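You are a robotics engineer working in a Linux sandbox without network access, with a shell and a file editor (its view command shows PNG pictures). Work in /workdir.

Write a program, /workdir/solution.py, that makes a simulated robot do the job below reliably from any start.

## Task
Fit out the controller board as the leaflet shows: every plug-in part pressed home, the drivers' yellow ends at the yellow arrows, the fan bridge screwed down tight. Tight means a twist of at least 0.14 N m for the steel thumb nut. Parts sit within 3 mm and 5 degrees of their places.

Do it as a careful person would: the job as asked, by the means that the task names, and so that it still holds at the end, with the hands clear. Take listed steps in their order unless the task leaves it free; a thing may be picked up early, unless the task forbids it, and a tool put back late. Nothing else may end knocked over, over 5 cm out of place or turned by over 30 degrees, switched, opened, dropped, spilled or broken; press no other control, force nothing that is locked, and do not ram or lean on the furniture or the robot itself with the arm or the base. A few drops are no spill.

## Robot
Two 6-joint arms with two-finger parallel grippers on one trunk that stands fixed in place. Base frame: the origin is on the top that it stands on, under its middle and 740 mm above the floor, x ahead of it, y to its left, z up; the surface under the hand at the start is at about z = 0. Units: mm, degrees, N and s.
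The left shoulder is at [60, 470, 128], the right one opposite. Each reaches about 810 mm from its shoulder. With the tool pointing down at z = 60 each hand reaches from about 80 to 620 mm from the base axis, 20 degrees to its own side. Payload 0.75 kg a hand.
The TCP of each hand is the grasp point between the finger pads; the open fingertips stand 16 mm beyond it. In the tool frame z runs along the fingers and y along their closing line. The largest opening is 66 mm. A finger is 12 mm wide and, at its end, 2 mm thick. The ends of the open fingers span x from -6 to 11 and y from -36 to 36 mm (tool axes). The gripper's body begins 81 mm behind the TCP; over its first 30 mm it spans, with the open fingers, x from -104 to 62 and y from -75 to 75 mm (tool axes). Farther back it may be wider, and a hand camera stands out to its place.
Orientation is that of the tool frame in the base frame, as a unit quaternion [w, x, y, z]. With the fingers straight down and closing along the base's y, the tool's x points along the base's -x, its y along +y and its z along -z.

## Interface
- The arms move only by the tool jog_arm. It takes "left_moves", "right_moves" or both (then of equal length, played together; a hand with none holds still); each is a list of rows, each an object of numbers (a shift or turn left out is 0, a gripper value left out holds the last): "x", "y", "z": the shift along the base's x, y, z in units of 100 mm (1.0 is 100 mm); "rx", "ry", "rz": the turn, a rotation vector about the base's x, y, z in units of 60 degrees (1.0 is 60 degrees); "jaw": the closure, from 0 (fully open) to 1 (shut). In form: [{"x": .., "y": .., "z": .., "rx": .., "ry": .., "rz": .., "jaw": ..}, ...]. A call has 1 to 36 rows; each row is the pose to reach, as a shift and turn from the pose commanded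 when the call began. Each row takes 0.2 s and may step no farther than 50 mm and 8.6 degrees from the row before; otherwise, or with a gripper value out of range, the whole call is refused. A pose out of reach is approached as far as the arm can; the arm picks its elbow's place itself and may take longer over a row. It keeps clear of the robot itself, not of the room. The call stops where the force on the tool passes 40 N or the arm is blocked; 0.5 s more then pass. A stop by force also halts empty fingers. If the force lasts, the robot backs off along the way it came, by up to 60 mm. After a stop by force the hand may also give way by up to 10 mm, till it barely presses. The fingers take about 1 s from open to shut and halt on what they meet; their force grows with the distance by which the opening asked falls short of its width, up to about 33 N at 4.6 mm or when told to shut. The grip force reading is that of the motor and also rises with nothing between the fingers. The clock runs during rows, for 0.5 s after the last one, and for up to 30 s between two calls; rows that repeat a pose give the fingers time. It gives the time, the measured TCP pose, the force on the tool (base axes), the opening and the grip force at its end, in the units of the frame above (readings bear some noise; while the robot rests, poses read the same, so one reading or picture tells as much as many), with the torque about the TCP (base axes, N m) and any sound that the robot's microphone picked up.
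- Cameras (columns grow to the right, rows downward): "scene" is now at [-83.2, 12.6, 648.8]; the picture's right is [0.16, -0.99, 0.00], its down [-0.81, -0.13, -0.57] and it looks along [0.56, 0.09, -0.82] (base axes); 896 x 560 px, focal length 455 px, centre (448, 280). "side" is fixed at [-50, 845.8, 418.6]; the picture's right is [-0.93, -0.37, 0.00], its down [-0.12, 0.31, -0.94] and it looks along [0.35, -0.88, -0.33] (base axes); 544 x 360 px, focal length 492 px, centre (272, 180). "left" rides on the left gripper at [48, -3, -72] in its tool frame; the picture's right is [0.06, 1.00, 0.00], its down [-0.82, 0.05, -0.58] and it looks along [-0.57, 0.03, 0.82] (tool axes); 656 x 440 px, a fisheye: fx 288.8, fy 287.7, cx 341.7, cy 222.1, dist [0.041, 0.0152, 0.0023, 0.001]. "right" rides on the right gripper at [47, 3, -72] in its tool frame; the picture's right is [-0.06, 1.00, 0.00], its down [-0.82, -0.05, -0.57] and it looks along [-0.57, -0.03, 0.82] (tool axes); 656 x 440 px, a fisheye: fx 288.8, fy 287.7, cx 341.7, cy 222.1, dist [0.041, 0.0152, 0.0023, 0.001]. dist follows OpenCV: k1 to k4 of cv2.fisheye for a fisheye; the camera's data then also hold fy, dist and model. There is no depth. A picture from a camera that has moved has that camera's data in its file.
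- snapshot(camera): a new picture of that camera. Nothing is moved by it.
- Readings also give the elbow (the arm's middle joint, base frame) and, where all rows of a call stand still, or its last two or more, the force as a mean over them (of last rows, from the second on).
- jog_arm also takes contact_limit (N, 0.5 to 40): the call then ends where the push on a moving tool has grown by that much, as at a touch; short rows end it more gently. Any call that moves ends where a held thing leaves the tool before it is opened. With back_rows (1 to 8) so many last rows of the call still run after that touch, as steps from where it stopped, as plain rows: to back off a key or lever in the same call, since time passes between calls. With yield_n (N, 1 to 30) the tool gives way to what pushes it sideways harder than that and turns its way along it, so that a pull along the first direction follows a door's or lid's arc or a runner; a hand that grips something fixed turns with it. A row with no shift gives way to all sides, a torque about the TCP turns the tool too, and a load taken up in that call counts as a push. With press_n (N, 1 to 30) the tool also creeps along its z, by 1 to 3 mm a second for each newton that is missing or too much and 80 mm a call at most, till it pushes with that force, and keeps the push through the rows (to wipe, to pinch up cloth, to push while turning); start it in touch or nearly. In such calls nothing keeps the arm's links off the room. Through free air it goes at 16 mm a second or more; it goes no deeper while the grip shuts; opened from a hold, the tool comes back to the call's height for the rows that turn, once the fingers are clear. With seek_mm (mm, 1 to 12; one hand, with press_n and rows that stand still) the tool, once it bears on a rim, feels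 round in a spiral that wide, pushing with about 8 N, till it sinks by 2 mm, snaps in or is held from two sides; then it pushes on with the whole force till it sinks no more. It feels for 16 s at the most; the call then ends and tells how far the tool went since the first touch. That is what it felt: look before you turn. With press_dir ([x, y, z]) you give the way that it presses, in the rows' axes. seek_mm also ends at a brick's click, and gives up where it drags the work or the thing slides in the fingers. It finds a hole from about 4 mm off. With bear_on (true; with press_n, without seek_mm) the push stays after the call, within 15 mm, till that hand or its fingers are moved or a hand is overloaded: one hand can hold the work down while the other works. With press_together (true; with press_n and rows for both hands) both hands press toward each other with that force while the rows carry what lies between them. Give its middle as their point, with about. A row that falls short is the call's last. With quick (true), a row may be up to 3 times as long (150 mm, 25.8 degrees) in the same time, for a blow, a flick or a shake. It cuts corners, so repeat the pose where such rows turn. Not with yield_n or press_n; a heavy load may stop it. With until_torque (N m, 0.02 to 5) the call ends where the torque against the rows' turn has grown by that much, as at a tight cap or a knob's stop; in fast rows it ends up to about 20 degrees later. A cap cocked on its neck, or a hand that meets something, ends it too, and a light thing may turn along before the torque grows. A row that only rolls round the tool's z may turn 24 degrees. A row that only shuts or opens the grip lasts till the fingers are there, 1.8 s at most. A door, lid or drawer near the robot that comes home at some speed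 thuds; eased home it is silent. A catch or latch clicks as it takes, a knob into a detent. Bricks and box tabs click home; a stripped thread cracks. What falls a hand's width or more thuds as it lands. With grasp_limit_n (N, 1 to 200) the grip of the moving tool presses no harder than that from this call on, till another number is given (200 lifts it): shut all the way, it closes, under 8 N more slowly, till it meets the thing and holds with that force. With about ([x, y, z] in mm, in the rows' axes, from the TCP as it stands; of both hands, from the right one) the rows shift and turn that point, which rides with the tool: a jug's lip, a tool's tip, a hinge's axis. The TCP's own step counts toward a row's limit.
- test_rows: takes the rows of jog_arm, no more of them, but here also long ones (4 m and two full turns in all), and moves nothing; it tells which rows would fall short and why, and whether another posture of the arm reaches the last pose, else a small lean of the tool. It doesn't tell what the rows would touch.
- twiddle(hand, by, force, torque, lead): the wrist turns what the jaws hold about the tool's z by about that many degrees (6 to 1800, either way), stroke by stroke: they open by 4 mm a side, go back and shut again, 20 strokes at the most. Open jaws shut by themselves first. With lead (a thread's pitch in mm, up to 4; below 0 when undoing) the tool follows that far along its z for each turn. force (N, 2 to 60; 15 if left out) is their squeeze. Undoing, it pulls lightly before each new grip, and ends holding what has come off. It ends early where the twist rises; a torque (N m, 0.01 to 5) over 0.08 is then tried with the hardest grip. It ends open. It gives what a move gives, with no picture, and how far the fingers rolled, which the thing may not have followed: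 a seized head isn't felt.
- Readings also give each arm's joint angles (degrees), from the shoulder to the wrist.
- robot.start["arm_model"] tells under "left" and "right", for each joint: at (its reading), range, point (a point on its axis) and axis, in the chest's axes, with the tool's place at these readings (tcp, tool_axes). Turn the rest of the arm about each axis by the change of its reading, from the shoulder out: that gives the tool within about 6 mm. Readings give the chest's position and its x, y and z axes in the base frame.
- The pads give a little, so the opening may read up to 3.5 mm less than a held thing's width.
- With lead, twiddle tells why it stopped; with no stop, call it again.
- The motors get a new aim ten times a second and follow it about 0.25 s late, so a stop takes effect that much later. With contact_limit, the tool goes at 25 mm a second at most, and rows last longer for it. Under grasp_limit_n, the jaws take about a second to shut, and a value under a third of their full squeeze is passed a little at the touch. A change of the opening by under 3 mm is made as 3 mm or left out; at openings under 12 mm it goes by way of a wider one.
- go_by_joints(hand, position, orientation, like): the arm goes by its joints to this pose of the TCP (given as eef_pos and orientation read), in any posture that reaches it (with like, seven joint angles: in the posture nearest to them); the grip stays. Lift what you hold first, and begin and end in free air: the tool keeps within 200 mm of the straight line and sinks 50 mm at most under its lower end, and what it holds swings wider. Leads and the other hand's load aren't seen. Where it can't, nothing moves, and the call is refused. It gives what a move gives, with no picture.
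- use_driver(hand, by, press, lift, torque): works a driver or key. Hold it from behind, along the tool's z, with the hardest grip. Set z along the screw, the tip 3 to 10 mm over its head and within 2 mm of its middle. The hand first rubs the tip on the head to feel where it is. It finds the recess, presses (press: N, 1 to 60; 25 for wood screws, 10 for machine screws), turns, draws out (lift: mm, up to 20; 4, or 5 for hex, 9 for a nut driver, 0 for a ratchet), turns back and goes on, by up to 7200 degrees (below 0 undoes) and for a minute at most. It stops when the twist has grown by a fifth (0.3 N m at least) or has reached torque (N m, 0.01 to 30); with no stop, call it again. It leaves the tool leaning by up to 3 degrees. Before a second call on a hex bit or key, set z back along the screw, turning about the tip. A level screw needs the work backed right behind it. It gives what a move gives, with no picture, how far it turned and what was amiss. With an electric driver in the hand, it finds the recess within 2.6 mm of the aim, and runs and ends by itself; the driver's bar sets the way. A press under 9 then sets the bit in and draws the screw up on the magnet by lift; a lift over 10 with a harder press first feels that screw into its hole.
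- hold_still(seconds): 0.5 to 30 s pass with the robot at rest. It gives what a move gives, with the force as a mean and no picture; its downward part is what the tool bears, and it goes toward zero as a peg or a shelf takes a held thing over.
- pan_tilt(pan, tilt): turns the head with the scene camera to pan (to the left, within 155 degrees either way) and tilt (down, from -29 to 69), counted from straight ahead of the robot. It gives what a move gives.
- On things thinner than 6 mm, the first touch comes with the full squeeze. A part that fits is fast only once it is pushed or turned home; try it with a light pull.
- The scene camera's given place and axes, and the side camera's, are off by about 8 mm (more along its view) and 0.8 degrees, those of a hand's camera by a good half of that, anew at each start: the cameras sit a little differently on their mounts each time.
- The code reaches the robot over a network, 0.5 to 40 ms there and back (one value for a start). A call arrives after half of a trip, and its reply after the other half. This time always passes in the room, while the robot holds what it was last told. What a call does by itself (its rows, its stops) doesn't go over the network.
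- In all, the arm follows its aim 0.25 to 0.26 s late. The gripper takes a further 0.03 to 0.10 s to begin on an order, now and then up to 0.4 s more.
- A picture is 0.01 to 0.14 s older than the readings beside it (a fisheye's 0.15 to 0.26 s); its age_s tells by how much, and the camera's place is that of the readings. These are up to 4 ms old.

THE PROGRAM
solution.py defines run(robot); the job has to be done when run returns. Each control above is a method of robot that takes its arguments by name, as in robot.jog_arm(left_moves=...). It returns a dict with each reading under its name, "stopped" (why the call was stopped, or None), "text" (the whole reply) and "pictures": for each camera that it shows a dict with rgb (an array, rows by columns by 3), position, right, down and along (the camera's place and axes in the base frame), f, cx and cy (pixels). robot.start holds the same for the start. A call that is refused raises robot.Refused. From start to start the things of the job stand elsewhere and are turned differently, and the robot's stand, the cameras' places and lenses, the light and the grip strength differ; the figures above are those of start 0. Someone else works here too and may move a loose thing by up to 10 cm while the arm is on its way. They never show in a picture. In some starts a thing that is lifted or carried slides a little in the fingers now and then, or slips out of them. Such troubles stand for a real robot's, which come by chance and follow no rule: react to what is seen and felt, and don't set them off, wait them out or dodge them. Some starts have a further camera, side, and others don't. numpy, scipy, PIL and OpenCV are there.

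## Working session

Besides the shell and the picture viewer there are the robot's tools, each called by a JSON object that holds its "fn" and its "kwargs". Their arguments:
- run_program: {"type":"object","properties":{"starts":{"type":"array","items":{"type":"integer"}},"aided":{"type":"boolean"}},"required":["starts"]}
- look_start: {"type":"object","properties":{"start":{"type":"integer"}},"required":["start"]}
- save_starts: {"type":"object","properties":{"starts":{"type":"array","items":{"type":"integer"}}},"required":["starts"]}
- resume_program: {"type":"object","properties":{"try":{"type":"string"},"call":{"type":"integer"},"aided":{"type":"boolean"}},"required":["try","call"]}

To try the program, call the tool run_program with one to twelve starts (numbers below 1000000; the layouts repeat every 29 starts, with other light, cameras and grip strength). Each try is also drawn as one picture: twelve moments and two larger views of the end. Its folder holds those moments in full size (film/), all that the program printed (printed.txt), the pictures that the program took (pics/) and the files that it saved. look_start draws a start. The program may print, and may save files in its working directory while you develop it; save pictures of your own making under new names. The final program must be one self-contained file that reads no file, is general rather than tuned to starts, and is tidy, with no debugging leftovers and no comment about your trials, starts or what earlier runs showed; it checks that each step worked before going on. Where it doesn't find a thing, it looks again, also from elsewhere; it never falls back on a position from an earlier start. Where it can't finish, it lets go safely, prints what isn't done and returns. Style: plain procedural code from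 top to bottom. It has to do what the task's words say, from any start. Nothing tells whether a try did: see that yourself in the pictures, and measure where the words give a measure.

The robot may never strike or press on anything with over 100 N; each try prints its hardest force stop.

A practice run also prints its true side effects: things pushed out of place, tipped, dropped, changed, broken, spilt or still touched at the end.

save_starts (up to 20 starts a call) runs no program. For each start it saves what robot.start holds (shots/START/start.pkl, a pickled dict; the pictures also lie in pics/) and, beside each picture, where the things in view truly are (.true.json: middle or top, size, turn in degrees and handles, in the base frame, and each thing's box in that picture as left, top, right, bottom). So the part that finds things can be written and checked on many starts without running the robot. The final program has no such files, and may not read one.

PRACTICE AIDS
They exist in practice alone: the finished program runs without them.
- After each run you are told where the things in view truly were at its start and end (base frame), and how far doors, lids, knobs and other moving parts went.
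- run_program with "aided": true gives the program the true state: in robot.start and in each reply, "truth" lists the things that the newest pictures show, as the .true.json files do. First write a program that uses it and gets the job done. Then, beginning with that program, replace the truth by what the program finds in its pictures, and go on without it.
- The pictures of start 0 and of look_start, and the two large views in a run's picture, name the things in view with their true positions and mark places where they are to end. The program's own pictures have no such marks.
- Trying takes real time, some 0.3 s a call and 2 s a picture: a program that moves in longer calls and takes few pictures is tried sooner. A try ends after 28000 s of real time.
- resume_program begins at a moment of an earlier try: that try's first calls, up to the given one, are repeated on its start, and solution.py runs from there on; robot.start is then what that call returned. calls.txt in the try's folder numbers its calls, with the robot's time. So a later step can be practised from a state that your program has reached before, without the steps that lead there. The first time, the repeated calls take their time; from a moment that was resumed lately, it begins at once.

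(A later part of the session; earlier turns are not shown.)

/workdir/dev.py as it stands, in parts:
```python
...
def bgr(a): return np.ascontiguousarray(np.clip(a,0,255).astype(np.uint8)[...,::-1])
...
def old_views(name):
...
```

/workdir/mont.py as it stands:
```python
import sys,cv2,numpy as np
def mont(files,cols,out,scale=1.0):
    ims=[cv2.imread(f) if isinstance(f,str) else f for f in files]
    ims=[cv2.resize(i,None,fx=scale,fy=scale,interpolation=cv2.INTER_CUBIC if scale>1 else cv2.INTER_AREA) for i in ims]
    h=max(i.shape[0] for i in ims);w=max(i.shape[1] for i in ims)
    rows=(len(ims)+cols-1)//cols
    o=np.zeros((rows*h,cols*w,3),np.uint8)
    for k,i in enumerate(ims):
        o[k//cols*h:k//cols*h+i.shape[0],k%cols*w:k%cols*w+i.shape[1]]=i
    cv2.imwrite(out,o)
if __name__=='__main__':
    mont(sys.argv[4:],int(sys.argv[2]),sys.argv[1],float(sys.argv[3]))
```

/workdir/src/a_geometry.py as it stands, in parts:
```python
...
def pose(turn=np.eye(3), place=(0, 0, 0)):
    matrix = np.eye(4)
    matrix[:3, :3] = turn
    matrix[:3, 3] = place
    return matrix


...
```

```bash
cd /workdir; ls; wc -l src/*.py xlib.py dev.py; cat src/a_geometry.py
```

```text
__pycache__
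crop.py
data
dev.py
mont.py
pics
runs
shots
solution.py
src
start0
t_fing.py
truth.pkl
v
xlib.py
  229 src/a_geometry.py
   15 src/b_models.py
  122 xlib.py
   21 dev.py
  387 total
from types import SimpleNamespace as Record

import cv2
import numpy as np
from scipy.spatial.transform import Rotation

cv2.setNumThreads(1)
norm = np.linalg.norm
inverse = np.linalg.inv
X, Y, Z = np.eye(3)


# ---------------------------------------------------------------- poses

def pose(turn=np.eye(3), place=(0, 0, 0)):
    matrix = np.eye(4)
    matrix[:3, :3] = turn
    matrix[:3, 3] = place
    return matrix


def shift(x, y, z):
    return pose(place=(x, y, z))


def turn_by(vector):
    return cv2.Rodrigues(np.asarray(vector, float))[0]


def turn_about(axis, degrees):
    return turn_by(np.radians(degrees) * np.asarray(axis, float))


def turn_vector(turn):
    return Rotation.from_matrix(turn[:3, :3]).as_rotvec()


def angle_between(a, b):
    """The angle in degrees between the turns of two poses."""
    return np.degrees(np.arccos(np.clip((np.sum(a[:3, :3] * b[:3, :3]) - 1) / 2, -1, 1)))


def distance(a, b):
    return norm(a[:3, 3] - b[:3, 3])


def unit(vector):
    vector = np.asarray(vector, float)
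    return vector / (norm(vector, axis=-1, keepdims=True) + 1e-12)


def frame(z, x):
    """The turn whose z axis lies along z and whose x axis lies nearest to x."""
    z = unit(z)
    x = unit(x - z * (np.asarray(x) @ z))
    return np.array([x, np.cross(z, x), z]).T


def carry(matrix, points):
    return np.asarray(points, float) @ matrix[:3, :3].T + matrix[:3, 3]


def nudged(matrix, step):
    """A pose shifted by step[:3] and turned in place by the rotation vector step[3:]."""
    return pose(turn_by(step[3:]) @ matrix[:3, :3], matrix[:3, 3] + step[:3])


def step_between(a, b):
    return np.r_[b[:3, 3] - a[:3, 3], turn_vector(b[:3, :3] @ a[:3, :3].T)]


# ---------------------------------------------------------------- shapes made of convex solids

def loft(lower, upper, paint, role="solid"):
    """A convex solid between two polygons. A "mark" is only seen, a "hull" is only touched."""
    return Record(lower=np.array(lower, float), upper=np.array(upper, float), paint=paint, role=role)


def box(xs, ys, zs, paint, role="solid"):
    corners = [(xs[0], ys[0]), (xs[1], ys[0]), (xs[1], ys[1]), (xs[0], ys[1])]
    return prism(corners, zs, paint, role)


def block(x, y, length, width, zs, paint, role="solid"):
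    return box((x - length / 2, x + length / 2), (y - width / 2, y + width / 2), zs, paint, role)


def prism(corners, zs, paint, role="solid"):
    return loft([(*c, zs[0]) for c in corners], [(*c, zs[1]) for c in corners], paint, role)


def cylinder(x, y, radius, zs, paint, role="solid", sides=12):
    angles = np.arange(sides) * 2 * np.pi / sides
    radius *= 1 + (np.pi / sides) ** 2 / 3
    return prism(np.c_[x + radius * np.cos(angles), y + radius * np.sin(angles)], zs, paint, role)


def solid_faces(solid):
    """The faces (as corner lists) and the edges (ends, the two faces, whether rounded) of a solid."""
    low, up, count = solid.lower, solid.upper, len(solid.lower)
    faces, edges = [low, up], []
    for i in range(count):
        k = (i + 1) % count
        faces.append(np.array([low[i], low[k], up[k], up[i]]))
        edges += [(low[i], low[k], 0, 2 + i, False), (up[i], up[k], 1, 2 + i, False),
                  (low[k], up[k], 2 + i, 2 + k, count > 6)]
    return faces, edges


def planes_of(solids):
    """The bounding planes of solids, padded to one row of equal length for each solid."""
    rows = []
    for solid in solids:
        middle = (solid.lower.mean(0) + solid.upper.mean(0)) / 2
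        row = []
        for face in solid_faces(solid)[0]:
            normal = unit(np.cross(face - face[0], np.roll(face, -1, 0) - face[0]).sum(0))
            normal *= np.sign(normal @ (face.mean(0) - middle))
            row.append(np.r_[normal, normal @ face.mean(0)])
        rows.append(row)
    longest = max(map(len, rows))
    corners = [np.r_[s.lower, s.upper] for s in solids]
    middles = np.array([(c.min(0) + c.max(0)) / 2 for c in corners])
    return Record(planes=np.array([row + row[-1:] * (longest - len(row)) for row in rows], np.float32),
                  middles=middles, radii=np.array([norm(c - m, axis=1).max() for c, m in zip(corners, middles)]))


def face_samples(face, spacing):
    """Points spread evenly over a face, and the area that each stands for."""
    if len(face) == 4:
        u, v = (max(1, round(norm(face[k] - face[0]) / spacing)) for k in (1, 3))
        a, b = np.meshgrid((np.arange(u) + 0.5) / u, (np.arange(v) + 0.5) / v)
        a, b = a.reshape(-1, 1), b.reshape(-1, 1)
        points = (1 - b) * ((1 - a) * face[0] + a * face[1]) + b * ((1 - a) * face[3] + a * face[2])
    else:
        middle = face.mean(0)
        rings = max(1, round(norm(face[0] - middle) / spacing))
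        points = np.concatenate([middle + np.sqrt((k + 0.5) / rings) * (face - middle) for k in range(rings)])
    area = norm(np.cross(face - face[0], np.roll(face, -1, 0) - face[0]).sum(0)) / 2
    return points, np.full(len(points), area / len(points))


def clearance(bounds, points):
    """About how far each point lies outside the nearest solid; below zero inside."""
    planes = bounds.planes
    heights = np.asarray(points, np.float32) @ planes[:, :, :3].reshape(-1, 3).T - planes[:, :, 3].ravel()
    return heights.reshape(len(points), *planes.shape[:2]).max(2).min(1)


def make_shape(solids, spacing):
    """Gathers solids into a shape, with samples of its edges about spacing apart."""
    seen = [s for s in solids if s.role != "hull"]
    firm = [s for s in solids if s.role != "mark"]
    shape = Record(solids=seen, firm=firm, seen=planes_of(seen), bulk=planes_of(firm),
                   paints=np.array([PAINT_NAMES.index(s.paint) for s in seen]),
                   corners=np.concatenate([np.r_[s.lower, s.upper] for s in firm]))
    rows = []
    for index, solid in enumerate(seen):
        for a, b, face_a, face_b, rounded in solid_faces(solid)[1]:
            length = norm(b - a)
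            if length > 0.4:
                count = max(1, round(length / spacing))
                for k in range(count):
                    rows.append([*(a + (b - a) * (k + 0.5) / count), *unit(b - a), length / count,
                                 index, face_a, face_b, rounded])
    rows = np.array(rows)
    rows = rows[clearance(shape.seen, rows[:, :3]) > -0.02]
    shape.edges = Record(points=rows[:, :3], tangents=rows[:, 3:6], lengths=rows[:, 6], solids=rows[:, 7].astype(int),
                         faces=rows[:, 8:10].astype(int), rounded=rows[:, 10] > 0)
    return shape


def cast(bounds, eye, rays):
    """Where unit rays from the eye first meet the solids: range, solid and face (inf, -1, 0 for a miss)."""
    offsets = (bounds.middles - eye).astype(np.float32)
    rays = rays.astype(np.float32)
    along = rays @ offsets.T
    ray, solid = np.nonzero(np.sum(offsets ** 2, 1) - along * np.abs(along) < bounds.radii ** 2)
    ranges, solids, faces = np.full(len(rays), np.inf), np.full(len(rays), -1), np.zeros(len(rays), int)
    slope = np.einsum("nfk,nk->nf", bounds.planes[solid, :, :3], rays[ray]) + 1e-9
    reach = (bounds.planes[:, :, 3] - bounds.planes[:, :, :3] @ eye).astype(np.float32)[solid] / slope
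    entries = np.where(slope < 0, reach, -np.inf)
    face = entries.argmax(1)
    entry = entries[np.arange(len(face)), face]
    hit = np.nonzero((entry > 0) & (entry < np.where(slope > 0, reach, np.inf).min(1)))[0]
    hit = hit[np.argsort(-entry[hit])]
    ranges[ray[hit]], solids[ray[hit]], faces[ray[hit]] = entry[hit], solid[hit], face[hit]
    return ranges, solids, faces


# ---------------------------------------------------------------- cameras

def project(lens, points):
    """Pixels of points given in a camera's frame."""
    radius = np.hypot(points[..., 0], points[..., 1]) + 1e-9
    if lens.dist is None:
        scale = 1 / np.maximum(points[..., 2], 1e-3)
    else:
        angle = np.arctan2(radius, points[..., 2])
        scale = angle * np.polyval([*lens.dist[::-1], 1], np.minimum(angle, 1.6) ** 2) / radius
    return points[..., :2] * scale[..., None] * lens.focal + lens.centre


def pixel_rays(lens, pixels):
    flat = (np.asarray(pixels, float) - lens.centre) / lens.focal
    radius = norm(flat, axis=-1, keepdims=True) + 1e-9
    angle = np.arctan(radius) if lens.dist is None else radius
    if lens.dist is not None:
        for _ in range(12):
            angle = radius / np.polyval([*lens.dist[::-1], 1], angle ** 2)
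    return np.concatenate([flat / radius * np.sin(angle), np.cos(angle)], -1)


def pixels_of(view, points):
    return project(view.lens, (points - view.pose[:3, 3]) @ view.pose[:3, :3])


def sample(image, pixels, outside=0):
    """The image at pixels of any array shape, by linear interpolation."""
    flat = np.asarray(pixels, np.float32).reshape(-1, 2)
    count = len(flat)
    padded = np.zeros((count // 512 + 1, 512, 2), np.float32)
    padded.reshape(-1, 2)[:count] = flat
    values = cv2.remap(image, padded, None, cv2.INTER_LINEAR, borderValue=(outside,) * 4)
    return values.reshape(-1, *image.shape[2:])[:count].reshape(*np.shape(pixels)[:-1], *image.shape[2:])


def blur(image, sigma):
    return cv2.GaussianBlur(image, (0, 0), sigma)
```

```bash
cd /workdir; cat xlib.py; cat dev.py; cat src/b_models.py; cat solution.py
```

```text
import numpy as np, time, pickle, os, cv2
from scipy.spatial.transform import Rotation as Rot
np.set_printoptions(precision=2,suppress=True,linewidth=200)
def se3(R=np.eye(3),p=(0,0,0)):
    T=np.eye(4);T[:3,:3]=R;T[:3,3]=p;return T
def rot(v): return cv2.Rodrigues(np.asarray(v,float))[0]
def rvec(R): return Rot.from_matrix(R[:3,:3]).as_rotvec()
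def rx(a): return rot([np.radians(a),0,0])
def ry(a): return rot([0,np.radians(a),0])
def rz(a): return rot([0,0,np.radians(a)])
inv=np.linalg.inv
DOWN=np.diag([-1.,1,-1])
def ori(yaw=0,pitch=0,roll=0): return rz(yaw)@ry(-pitch)@rx(roll)@DOWN
J6=[0,1,3,4,5,6]
def pose_of(r,h):
    w,x,y,z=r[h+'_orientation']; return se3(Rot.from_quat([x,y,z,w]).as_matrix(),r[h+'_eef_pos'])
def q_of(r,h): return np.array(r[h+'_joint angles'])[J6]
class Kin:
    def __init__(s,start,h):
        m=start['arm_model'][h]; c=np.array(start['chest position']); A=np.array(start['chest axes']).T
        s.at=np.array(m['at'])[J6]; s.rng=np.array(m['range'])[J6]
        s.pt=np.array(m['point'])[J6]@A.T+c; s.ax=np.array(m['axis'])[J6]@A.T
        s.ax/=np.linalg.norm(s.ax,axis=1)[:,None]
        s.T0=se3(Rot.from_matrix(A@np.array(m['tool_axes']).T).as_matrix(),A@m['tcp']+c)
    def fk(s,q,full=False):
        T=np.eye(4);P=[];W=[]
        for j in range(6):
            P.append(T[:3,:3]@s.pt[j]+T[:3,3]);W.append(T[:3,:3]@s.ax[j])
            R=rot(s.ax[j]*np.radians(q[j]-s.at[j])); T=T@se3(R,s.pt[j]-R@s.pt[j])
        T=T@s.T0
        return (T,np.array(P),np.array(W)) if full else T
    def jac(s,q):
        T,P,W=s.fk(q,True)
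        return T,np.vstack([np.cross(W,T[:3,3]-P).T,W.T*100])*np.pi/180
    def ik(s,T,q):
        q=np.array(q,float)
        for i in range(60):
            C,J=s.jac(q); e=np.r_[T[:3,3]-C[:3,3],100*rvec(T[:3,:3]@C[:3,:3].T)]
            if np.abs(e).max()<1e-3: break
            d=np.linalg.solve(J.T@J+1e-4*np.eye(6),J.T@e); q+=d*min(1,15/np.abs(d).max())
        return q,np.abs(e).max()
class Bot:
    def __init__(s,robot,name):
        s.robot=robot;s.r=robot.start;s.name=name
        s.kin={h:Kin(robot.start,h) for h in('left','right')}
        s.cmd={h:pose_of(s.r,h) for h in('left','right')}
        s.log=[('start',None,robot.start,None)]
    def rec(s,kind,args,r):
        s.log.append((kind,args,r,{h:s.cmd[h].copy() for h in s.cmd}))
        if 't' in r: s.r=r
        if r.get('stopped'): print('STOPPED',r['stopped'])
        return r
    def rows(s,h,Ts,jaw=None):
        out=[]
        for T in Ts:
            v=np.r_[(T[:3,3]-s.cmd[h][:3,3])/100,np.degrees(rvec(T[:3,:3]@s.cmd[h][:3,:3].T))/60]
            row=dict(zip(('x','y','z','rx','ry','rz'),map(float,v)))
            if jaw is not None: row['jaw']=jaw
            out.append(row)
        return out
    def play(s,h,Ts,jaw=None,**k):
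        r=s.robot.jog_arm(**{h+'_moves':s.rows(h,Ts,jaw)},**k); s.cmd[h]=Ts[-1].copy()
        return s.rec('jog',(h,jaw,k),r)
    def line(s,A,B,step=30,ang=7):
        d=B[:3,3]-A[:3,3]; rv=rvec(B[:3,:3]@A[:3,:3].T)
        n=int(max(np.linalg.norm(d)/step,np.degrees(np.linalg.norm(rv))/ang))+1
        return [se3(rot(rv*k/n)@A[:3,:3],A[:3,3]+d*k/n) for k in range(1,n+1)]
    def go(s,h,T,jaw=None,hold=1,step=30,**k):
        Ts=s.line(s.cmd[h],T,step)+[T]*hold
        while Ts:
            r=s.play(h,Ts[:36],jaw,**k);Ts=Ts[36:]
        return r
    def snap(s,c):
        r=s.robot.snapshot(camera=c); r['readings']={k:v for k,v in s.r.items() if k not in('pictures','truth','arm_model')}
        return s.rec('snap',c,r)
    def wait(s,t): return s.rec('hold',t,s.robot.hold_still(seconds=t))
    def save(s): pickle.dump(s.log,open(f'/workdir/data/{s.name}.pkl','wb'))
BAND=np.array([0.4,1.15,-0.7,0.5,-0.5,0.45])
def dither(b,h,T,amps=(1.9,-1.7,1.5,-1.35,1.2,-1.05,0.9,-0.75,0),jaw=None):
    K=b.kin[h]; q,_=K.ik(T,q_of(b.r,h))
    Ts=b.line(b.cmd[h],T)+[K.fk(q+a*BAND) for a in amps]
    while Ts:
        r=b.play(h,Ts[:36],jaw);Ts=Ts[36:]
    return r
CAM=np.array([48,0,-72.]);LOOK=np.array([-0.57,0,0.82])
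def view_pose(target,dist,yaw,pitch,side=0,up=20):
    R=ori(yaw,pitch); d=ry(up)@LOOK; d=R@(rx(side)@d)
    return se3(R,np.array(target)-d*dist-R@CAM)
def load(name):
    L=pickle.load(open(f'/workdir/data/{name}.pkl','rb')); V=[]
    for kind,args,r,cmd in L:
        if kind=='snap':
            p=dict(r['pictures'][args]); p['cam']=args; p['r']=r['readings']; p['truth']=r.get('truth'); p['cmd']=cmd
            p['T']=cam_T(p); V.append(p)
    return L[0][2],V,L
def cam_T(p):
    return se3(Rot.from_matrix(np.array([p['right'],p['down'],p['along']]).T).as_matrix(),p['position'])
def proj(p,X):
    X=np.asarray(X,float)
    if 'dist' not in p: return X[...,:2]/X[...,2:]*p['f']+[p['cx'],p['cy']]
    r=np.hypot(X[...,0],X[...,1])+1e-9; t=np.arctan2(r,X[...,2]); k=p['dist']; t2=t*t
    d=t*(1+t2*(k[0]+t2*(k[1]+t2*(k[2]+t2*k[3]))))/r
    return np.stack([X[...,0]*d*p['f']+p['cx'],X[...,1]*d*p['fy']+p['cy']],-1)
def rays(p,uv):
    uv=np.asarray(uv,float); x=(uv[...,0]-p['cx'])/p['f']; y=(uv[...,1]-p['cy'])/p.get('fy',p['f'])
    if 'dist' not in p:
        d=np.stack([x,y,np.ones_like(x)],-1); return d/np.linalg.norm(d,axis=-1,keepdims=True)
    d=np.hypot(x,y)+1e-9; t=d.copy(); k=p['dist']
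    for i in range(12):
        t2=t*t; t=d/(1+t2*(k[0]+t2*(k[1]+t2*(k[2]+t2*k[3]))))
    return np.stack([np.sin(t)*x/d,np.sin(t)*y/d,np.cos(t)],-1)
def xf(T,X): return np.asarray(X,float)@T[:3,:3].T+T[:3,3]
def ortho(p,T,x0,x1,y0,y1,z,s,interp=cv2.INTER_CUBIC):
    "T: camera pose in the plane's frame; picture has x to the right, y up"
    X,Y=np.meshgrid(x0+(np.arange(int((x1-x0)*s))+.5)/s,y1-(np.arange(int((y1-y0)*s))+.5)/s)
    uv=proj(p,xf(inv(T),np.stack([X,Y,np.full_like(X,z)],-1))).astype(np.float32)
    return cv2.remap(p['rgb'],uv[...,0],uv[...,1],interp)
def bgr(a): return np.ascontiguousarray(a[...,::-1])
def start_id(robot):
    T=pickle.load(open('/workdir/truth.pkl','rb'))
    c=[t['centre'] for t in robot.start['truth'] if t['name']=='red fuse'][0]
    return [s for s in range(29) if [t['centre'] for t in T[s] if t['name']=='red fuse'][0]==c][0]
import os,sys,glob,pickle,time
os.environ['OPENBLAS_NUM_THREADS']='1'
for _f in sorted(glob.glob('/workdir/src/*.py')): exec(compile(open(_f).read(),_f,'exec'))
from mont import mont
np.set_printoptions(precision=2,suppress=True,linewidth=200)
def bgr(a): return np.ascontiguousarray(np.clip(a,0,255).astype(np.uint8)[...,::-1])
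def ortho(v,x0,x1,y0,y1,z,s,T=np.eye(4),img=None):
    A,B=np.meshgrid(x0+(np.arange(int((x1-x0)*s))+.5)/s,y1-(np.arange(int((y1-y0)*s))+.5)/s)
    uv=pixels_of(v,carry(T,np.stack([A,B,np.full_like(A,z)],-1))).astype(np.float32)
    return cv2.remap(v.image if img is None else img,uv,None,cv2.INTER_CUBIC)
def old_views(name):
    L=pickle.load(open(f'/workdir/data/{name}.pkl','rb')); V=[]
    for kind,h,r,cmd in L:
        if kind=='snap':
            p=r['pictures'][h]; R=r['readings']
            T=pose(Rotation.from_matrix(np.array([p['right'],p['down'],p['along']]).T).as_matrix(),p['position'])
            v=Record(image=p['rgb'].astype(np.float32),lens=Record(focal=np.array([p['f'],p.get('fy',p['f'])]),centre=np.array([p['cx'],p['cy']]),dist=p.get('dist')),pose=T.copy(),read=T,hand=h,aim=p.get('aim'),truth=r.get('truth'),cmd=cmd[h] if h in cmd else None)
            if h in('left','right'):
                w,x,y,z=R[h+'_orientation']; v.tool=pose(Rotation.from_quat([x,y,z,w]).as_matrix(),R[h+'_eef_pos']); v.q=np.array(R[h+'_joint angles'])[[0,1,3,4,5,6]]; v.gap=R[h+'_finger_gap']
            V.append(v)
    return L[0][2],V


# ---------------------------------------------------------------- the things of the job

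PAINTS = {
    "mat": (72, 110, 156), "holder": (205, 202, 192), "pcb": (35, 105, 52), "steel": (200, 200, 198),
    "brass": (150, 130, 40), "yellow": (225, 185, 40), "socket": (62, 60, 58), "hole": (18, 17, 16),
    "red socket": (150, 45, 42), "blue socket": (55, 90, 165), "green socket": (50, 130, 55),
    "orange socket": (200, 100, 45), "teal": (50, 105, 110), "finger": (36, 34, 32), "black": (50, 48, 45),
    "navy": (35, 65, 135), "purple": (85, 40, 115), "gold": (170, 135, 55), "copper": (130, 80, 45),
    "red": (205, 38, 32), "blue": (48, 115, 190), "green": (65, 165, 75), "orange": (220, 108, 45),
    "grey": (150, 148, 143), "cream": (225, 218, 200), "tray": (165, 28, 25), "paper": (230, 222, 205)}
PAINT_NAMES = list(PAINTS)
PAINT_COLOURS = np.array(list(PAINTS.values()), float)
SHINY = np.array([name in ("steel", "brass", "gold", "copper") for name in PAINTS])
import sys; sys.path.insert(0,'/workdir')
from xlib import *
def frame(z,x):
    z=np.array(z,float)/np.linalg.norm(z); x=np.array(x,float); x-=z*(x@z); x/=np.linalg.norm(x); return np.array([x,np.cross(z,x),z]).T
def run(robot):
    b=Bot(robot,'grip')
    def rep(h,tag):
        K=b.kin[h];r=b.r; q=q_of(r,h); qc,_=K.ik(b.cmd[h],q); P=pose_of(r,h); qp,_=K.ik(P,q)
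        print('%-8s'%(tag),'dq',qp-qc,'dp',P[:3,3]-b.cmd[h][:3,3],'q',q)
    def jaw(h,j): b.play(h,[b.cmd[h]]*2,j); print('jaw',j,b.r[h+'_finger_gap'],b.r[h+'_gripper_force'],b.r['t'])
    h='left';K=b.kin[h]
    b.go(h,se3(ori(0,50),[400,200,300]))
    for j in (0,0.2,0.4,0.6,0.8,0.9,1.0,0.7,0.3,0): jaw(h,j); b.snap(h)
    T0=se3(ori(),[200,170,110]); b.go(h,T0); q0,_=K.ik(T0,q_of(b.r,h))
    for amps in ([2.2,2.2,-2,-2,1.8,1.8,-1.6,-1.6,1.4,1.4,-1.2,-1.2,1,1,-.8,-.8,0],[3.5,-3.2,2.9,-2.6,2.3,-2,1.7,-1.4,1.1,-.8,0],[1.5,1.5,1.5,-1.2,-1.2,-1.2,1,1,1,0]):
        for s in (1,-1,1,-1):
            b.go(h,K.fk(q0+3*s*np.array([1,1,-1,1,-1,1])),hold=0)
            b.play(h,b.line(b.cmd[h],T0)+[K.fk(q0+a*BAND) for a in amps]); rep(h,f'd{s}'); b.snap(h)
    b.go('left',se3(ori(-45),[240,90,130]))
    R=frame([0,1,0.1],[0,0,1])
    b.go('right',se3(ori(45,45),[300,-250,220]))
    b.go('right',se3(R,[240,-60,170])); rep('right','r')
    for yaw in (0,-45,-90,-135,-180):
        b.go('left',se3(ori(yaw),[240,90,130]),jaw=0.,hold=3); b.snap('right')
    b.go('right',se3(frame([0,1,-0.1],[0,0,1]),[240,20,125]))
    for yaw in (-180,-135,-90,-45,0,45):
        b.go('left',se3(ori(yaw),[240,100,130]),jaw=0.7,hold=3); b.snap('right'); b.snap('left')
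    b.go('right',se3(R,[240,-120,220]))
    for yaw in (0,-90,-180):
        b.go('left',se3(ori(yaw),[240,130,100]),jaw=0.,hold=3); b.snap('right')
    b.save()
```

View /workdir/start0/pics/000_scene.png

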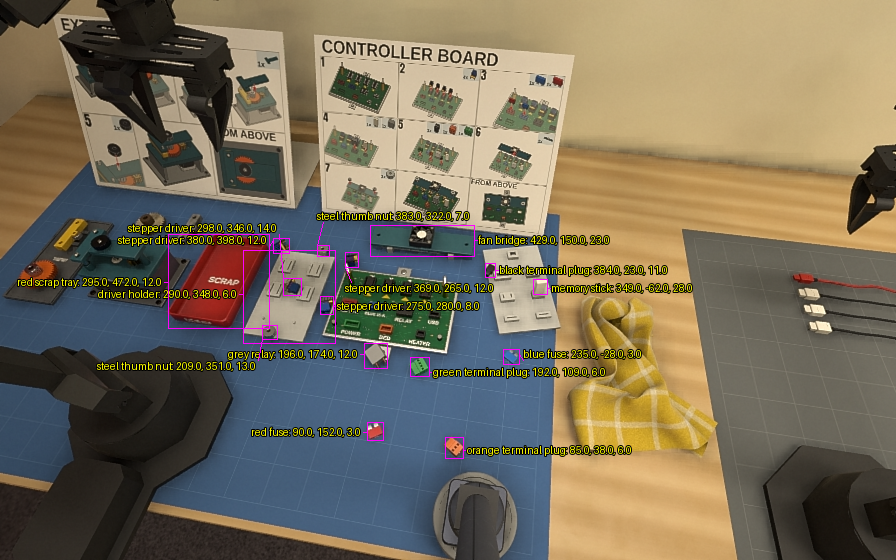

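```bash
cd /workdir; cat > t1.py <<'E'
from dev import *
s,V=old_views('views1')
for i,v in enumerate(V): print(i,v.pose[:3,3].round(),v.pose[:3,2].round(2),v.tool[:3,3].round())
mont([bgr(v.image) for v in V[5:]],6,'v/a.png',0.45)
E
python t1.py; cat mont.py
```

```text
0 [262. 167. 173.] [ 0.57  0.05 -0.82] [308. 172. 102.]
1 [261. 167. 176.] [ 0.57  0.05 -0.82] [308. 172. 105.]
2 [262. 166. 174.] [ 0.57  0.05 -0.82] [309. 171. 102.]
3 [261. 168. 175.] [ 0.57  0.05 -0.82] [308. 173. 104.]
4 [260. 168. 170.] [ 0.56  0.07 -0.83] [306. 174.  98.]
5 [262. 167. 185.] [ 0.59  0.03 -0.81] [311. 170. 114.]
6 [239. 166. 212.] [ 0.57  0.05 -0.82] [285. 171. 141.]
7 [331. 167. 215.] [ 0.17  0.05 -0.98] [343. 172. 131.]
8 [152. 168. 176.] [ 0.87  0.05 -0.49] [226. 173. 132.]
9 [263. 127. 212.] [ 0.25  0.54 -0.8 ] [283. 172. 143.]
10 [310. 208. 214.] [ 0.04  0.2  -0.98] [312. 223. 130.]
11 [221.  54. 170.] [ 0.4   0.78 -0.47] [256. 121. 128.]
12 [260. 209. 213.] [ 0.31 -0.47 -0.83] [284. 171. 141.]
13 [306. 129. 214.] [ 0.11 -0.12 -0.99] [314. 120. 130.]
14 [217. 283. 178.] [ 0.46 -0.73 -0.51] [255. 222. 133.]
15 [307. 213. 214.] [-0.28 -0.5  -0.82] [284. 171. 143.]
16 [261. 131. 216.] [-0.08 -0.15 -0.99] [255. 121. 131.]
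17 [334. 172. 212.] [-0.6  -0.01 -0.8 ] [284. 172. 142.]
18 [240. 173. 215.] [-0.2  -0.01 -0.98] [225. 173. 131.]
19 [280. 113. 157.] [ 0.17  0.05 -0.98] [293. 118.  73.]
20 [200. 112. 156.] [ 0.64  0.06 -0.76] [254. 118.  89.]
21 [280. 168. 160.] [ 0.17  0.05 -0.98] [292. 173.  75.]
22 [199. 168. 159.] [ 0.64  0.05 -0.76] [252. 173.  93.]
23 [279. 222. 162.] [ 0.17  0.04 -0.98] [292. 226.  78.]
24 [200. 222. 162.] [ 0.64  0.05 -0.76] [253. 226.  95.]
25 [319. 112. 158.] [ 0.17  0.05 -0.98] [331. 118.  73.]
26 [240. 112. 155.] [ 0.64  0.06 -0.77] [293. 117.  88.]
27 [319. 167. 159.] [ 0.17  0.05 -0.98] [331. 172.  74.]
28 [240. 168. 159.] [ 0.64  0.05 -0.77] [294. 173.  93.]
29 [317. 216. 162.] [ 0.18  0.02 -0.98] [329. 218.  78.]
30 [238. 223. 161.] [ 0.64  0.05 -0.77] [291. 227.  94.]
31 [358. 112. 157.] [ 0.17  0.06 -0.98] [371. 118.  72.]
32 [280. 113. 154.] [ 0.64  0.06 -0.77] [332. 118.  87.]
33 [359. 167. 157.] [ 0.17  0.05 -0.98] [372. 172.  73.]
34 [279. 168. 156.] [ 0.64  0.06 -0.77] [332. 173.  89.]
35 [359. 224. 158.] [ 0.16  0.05 -0.99] [370. 228.  74.]
36 [279. 222. 159.] [ 0.63  0.05 -0.77] [331. 226.  92.]
import sys,cv2,numpy as np
def mont(files,cols,out,scale=1.0):
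    ims=[cv2.imread(f) if isinstance(f,str) else f for f in files]
    ims=[cv2.resize(i,None,fx=scale,fy=scale,interpolation=cv2.INTER_CUBIC if scale>1 else cv2.INTER_AREA) for i in ims]
    h=max(i.shape[0] for i in ims);w=max(i.shape[1] for i in ims)
    rows=(len(ims)+cols-1)//cols
    o=np.zeros((rows*h,cols*w,3),np.uint8)
    for k,i in enumerate(ims):
        o[k//cols*h:k//cols*h+i.shape[0],k%cols*w:k%cols*w+i.shape[1]]=i
    cv2.imwrite(out,o)
if __name__=='__main__':
    mont(sys.argv[4:],int(sys.argv[2]),sys.argv[1],float(sys.argv[3]))
```

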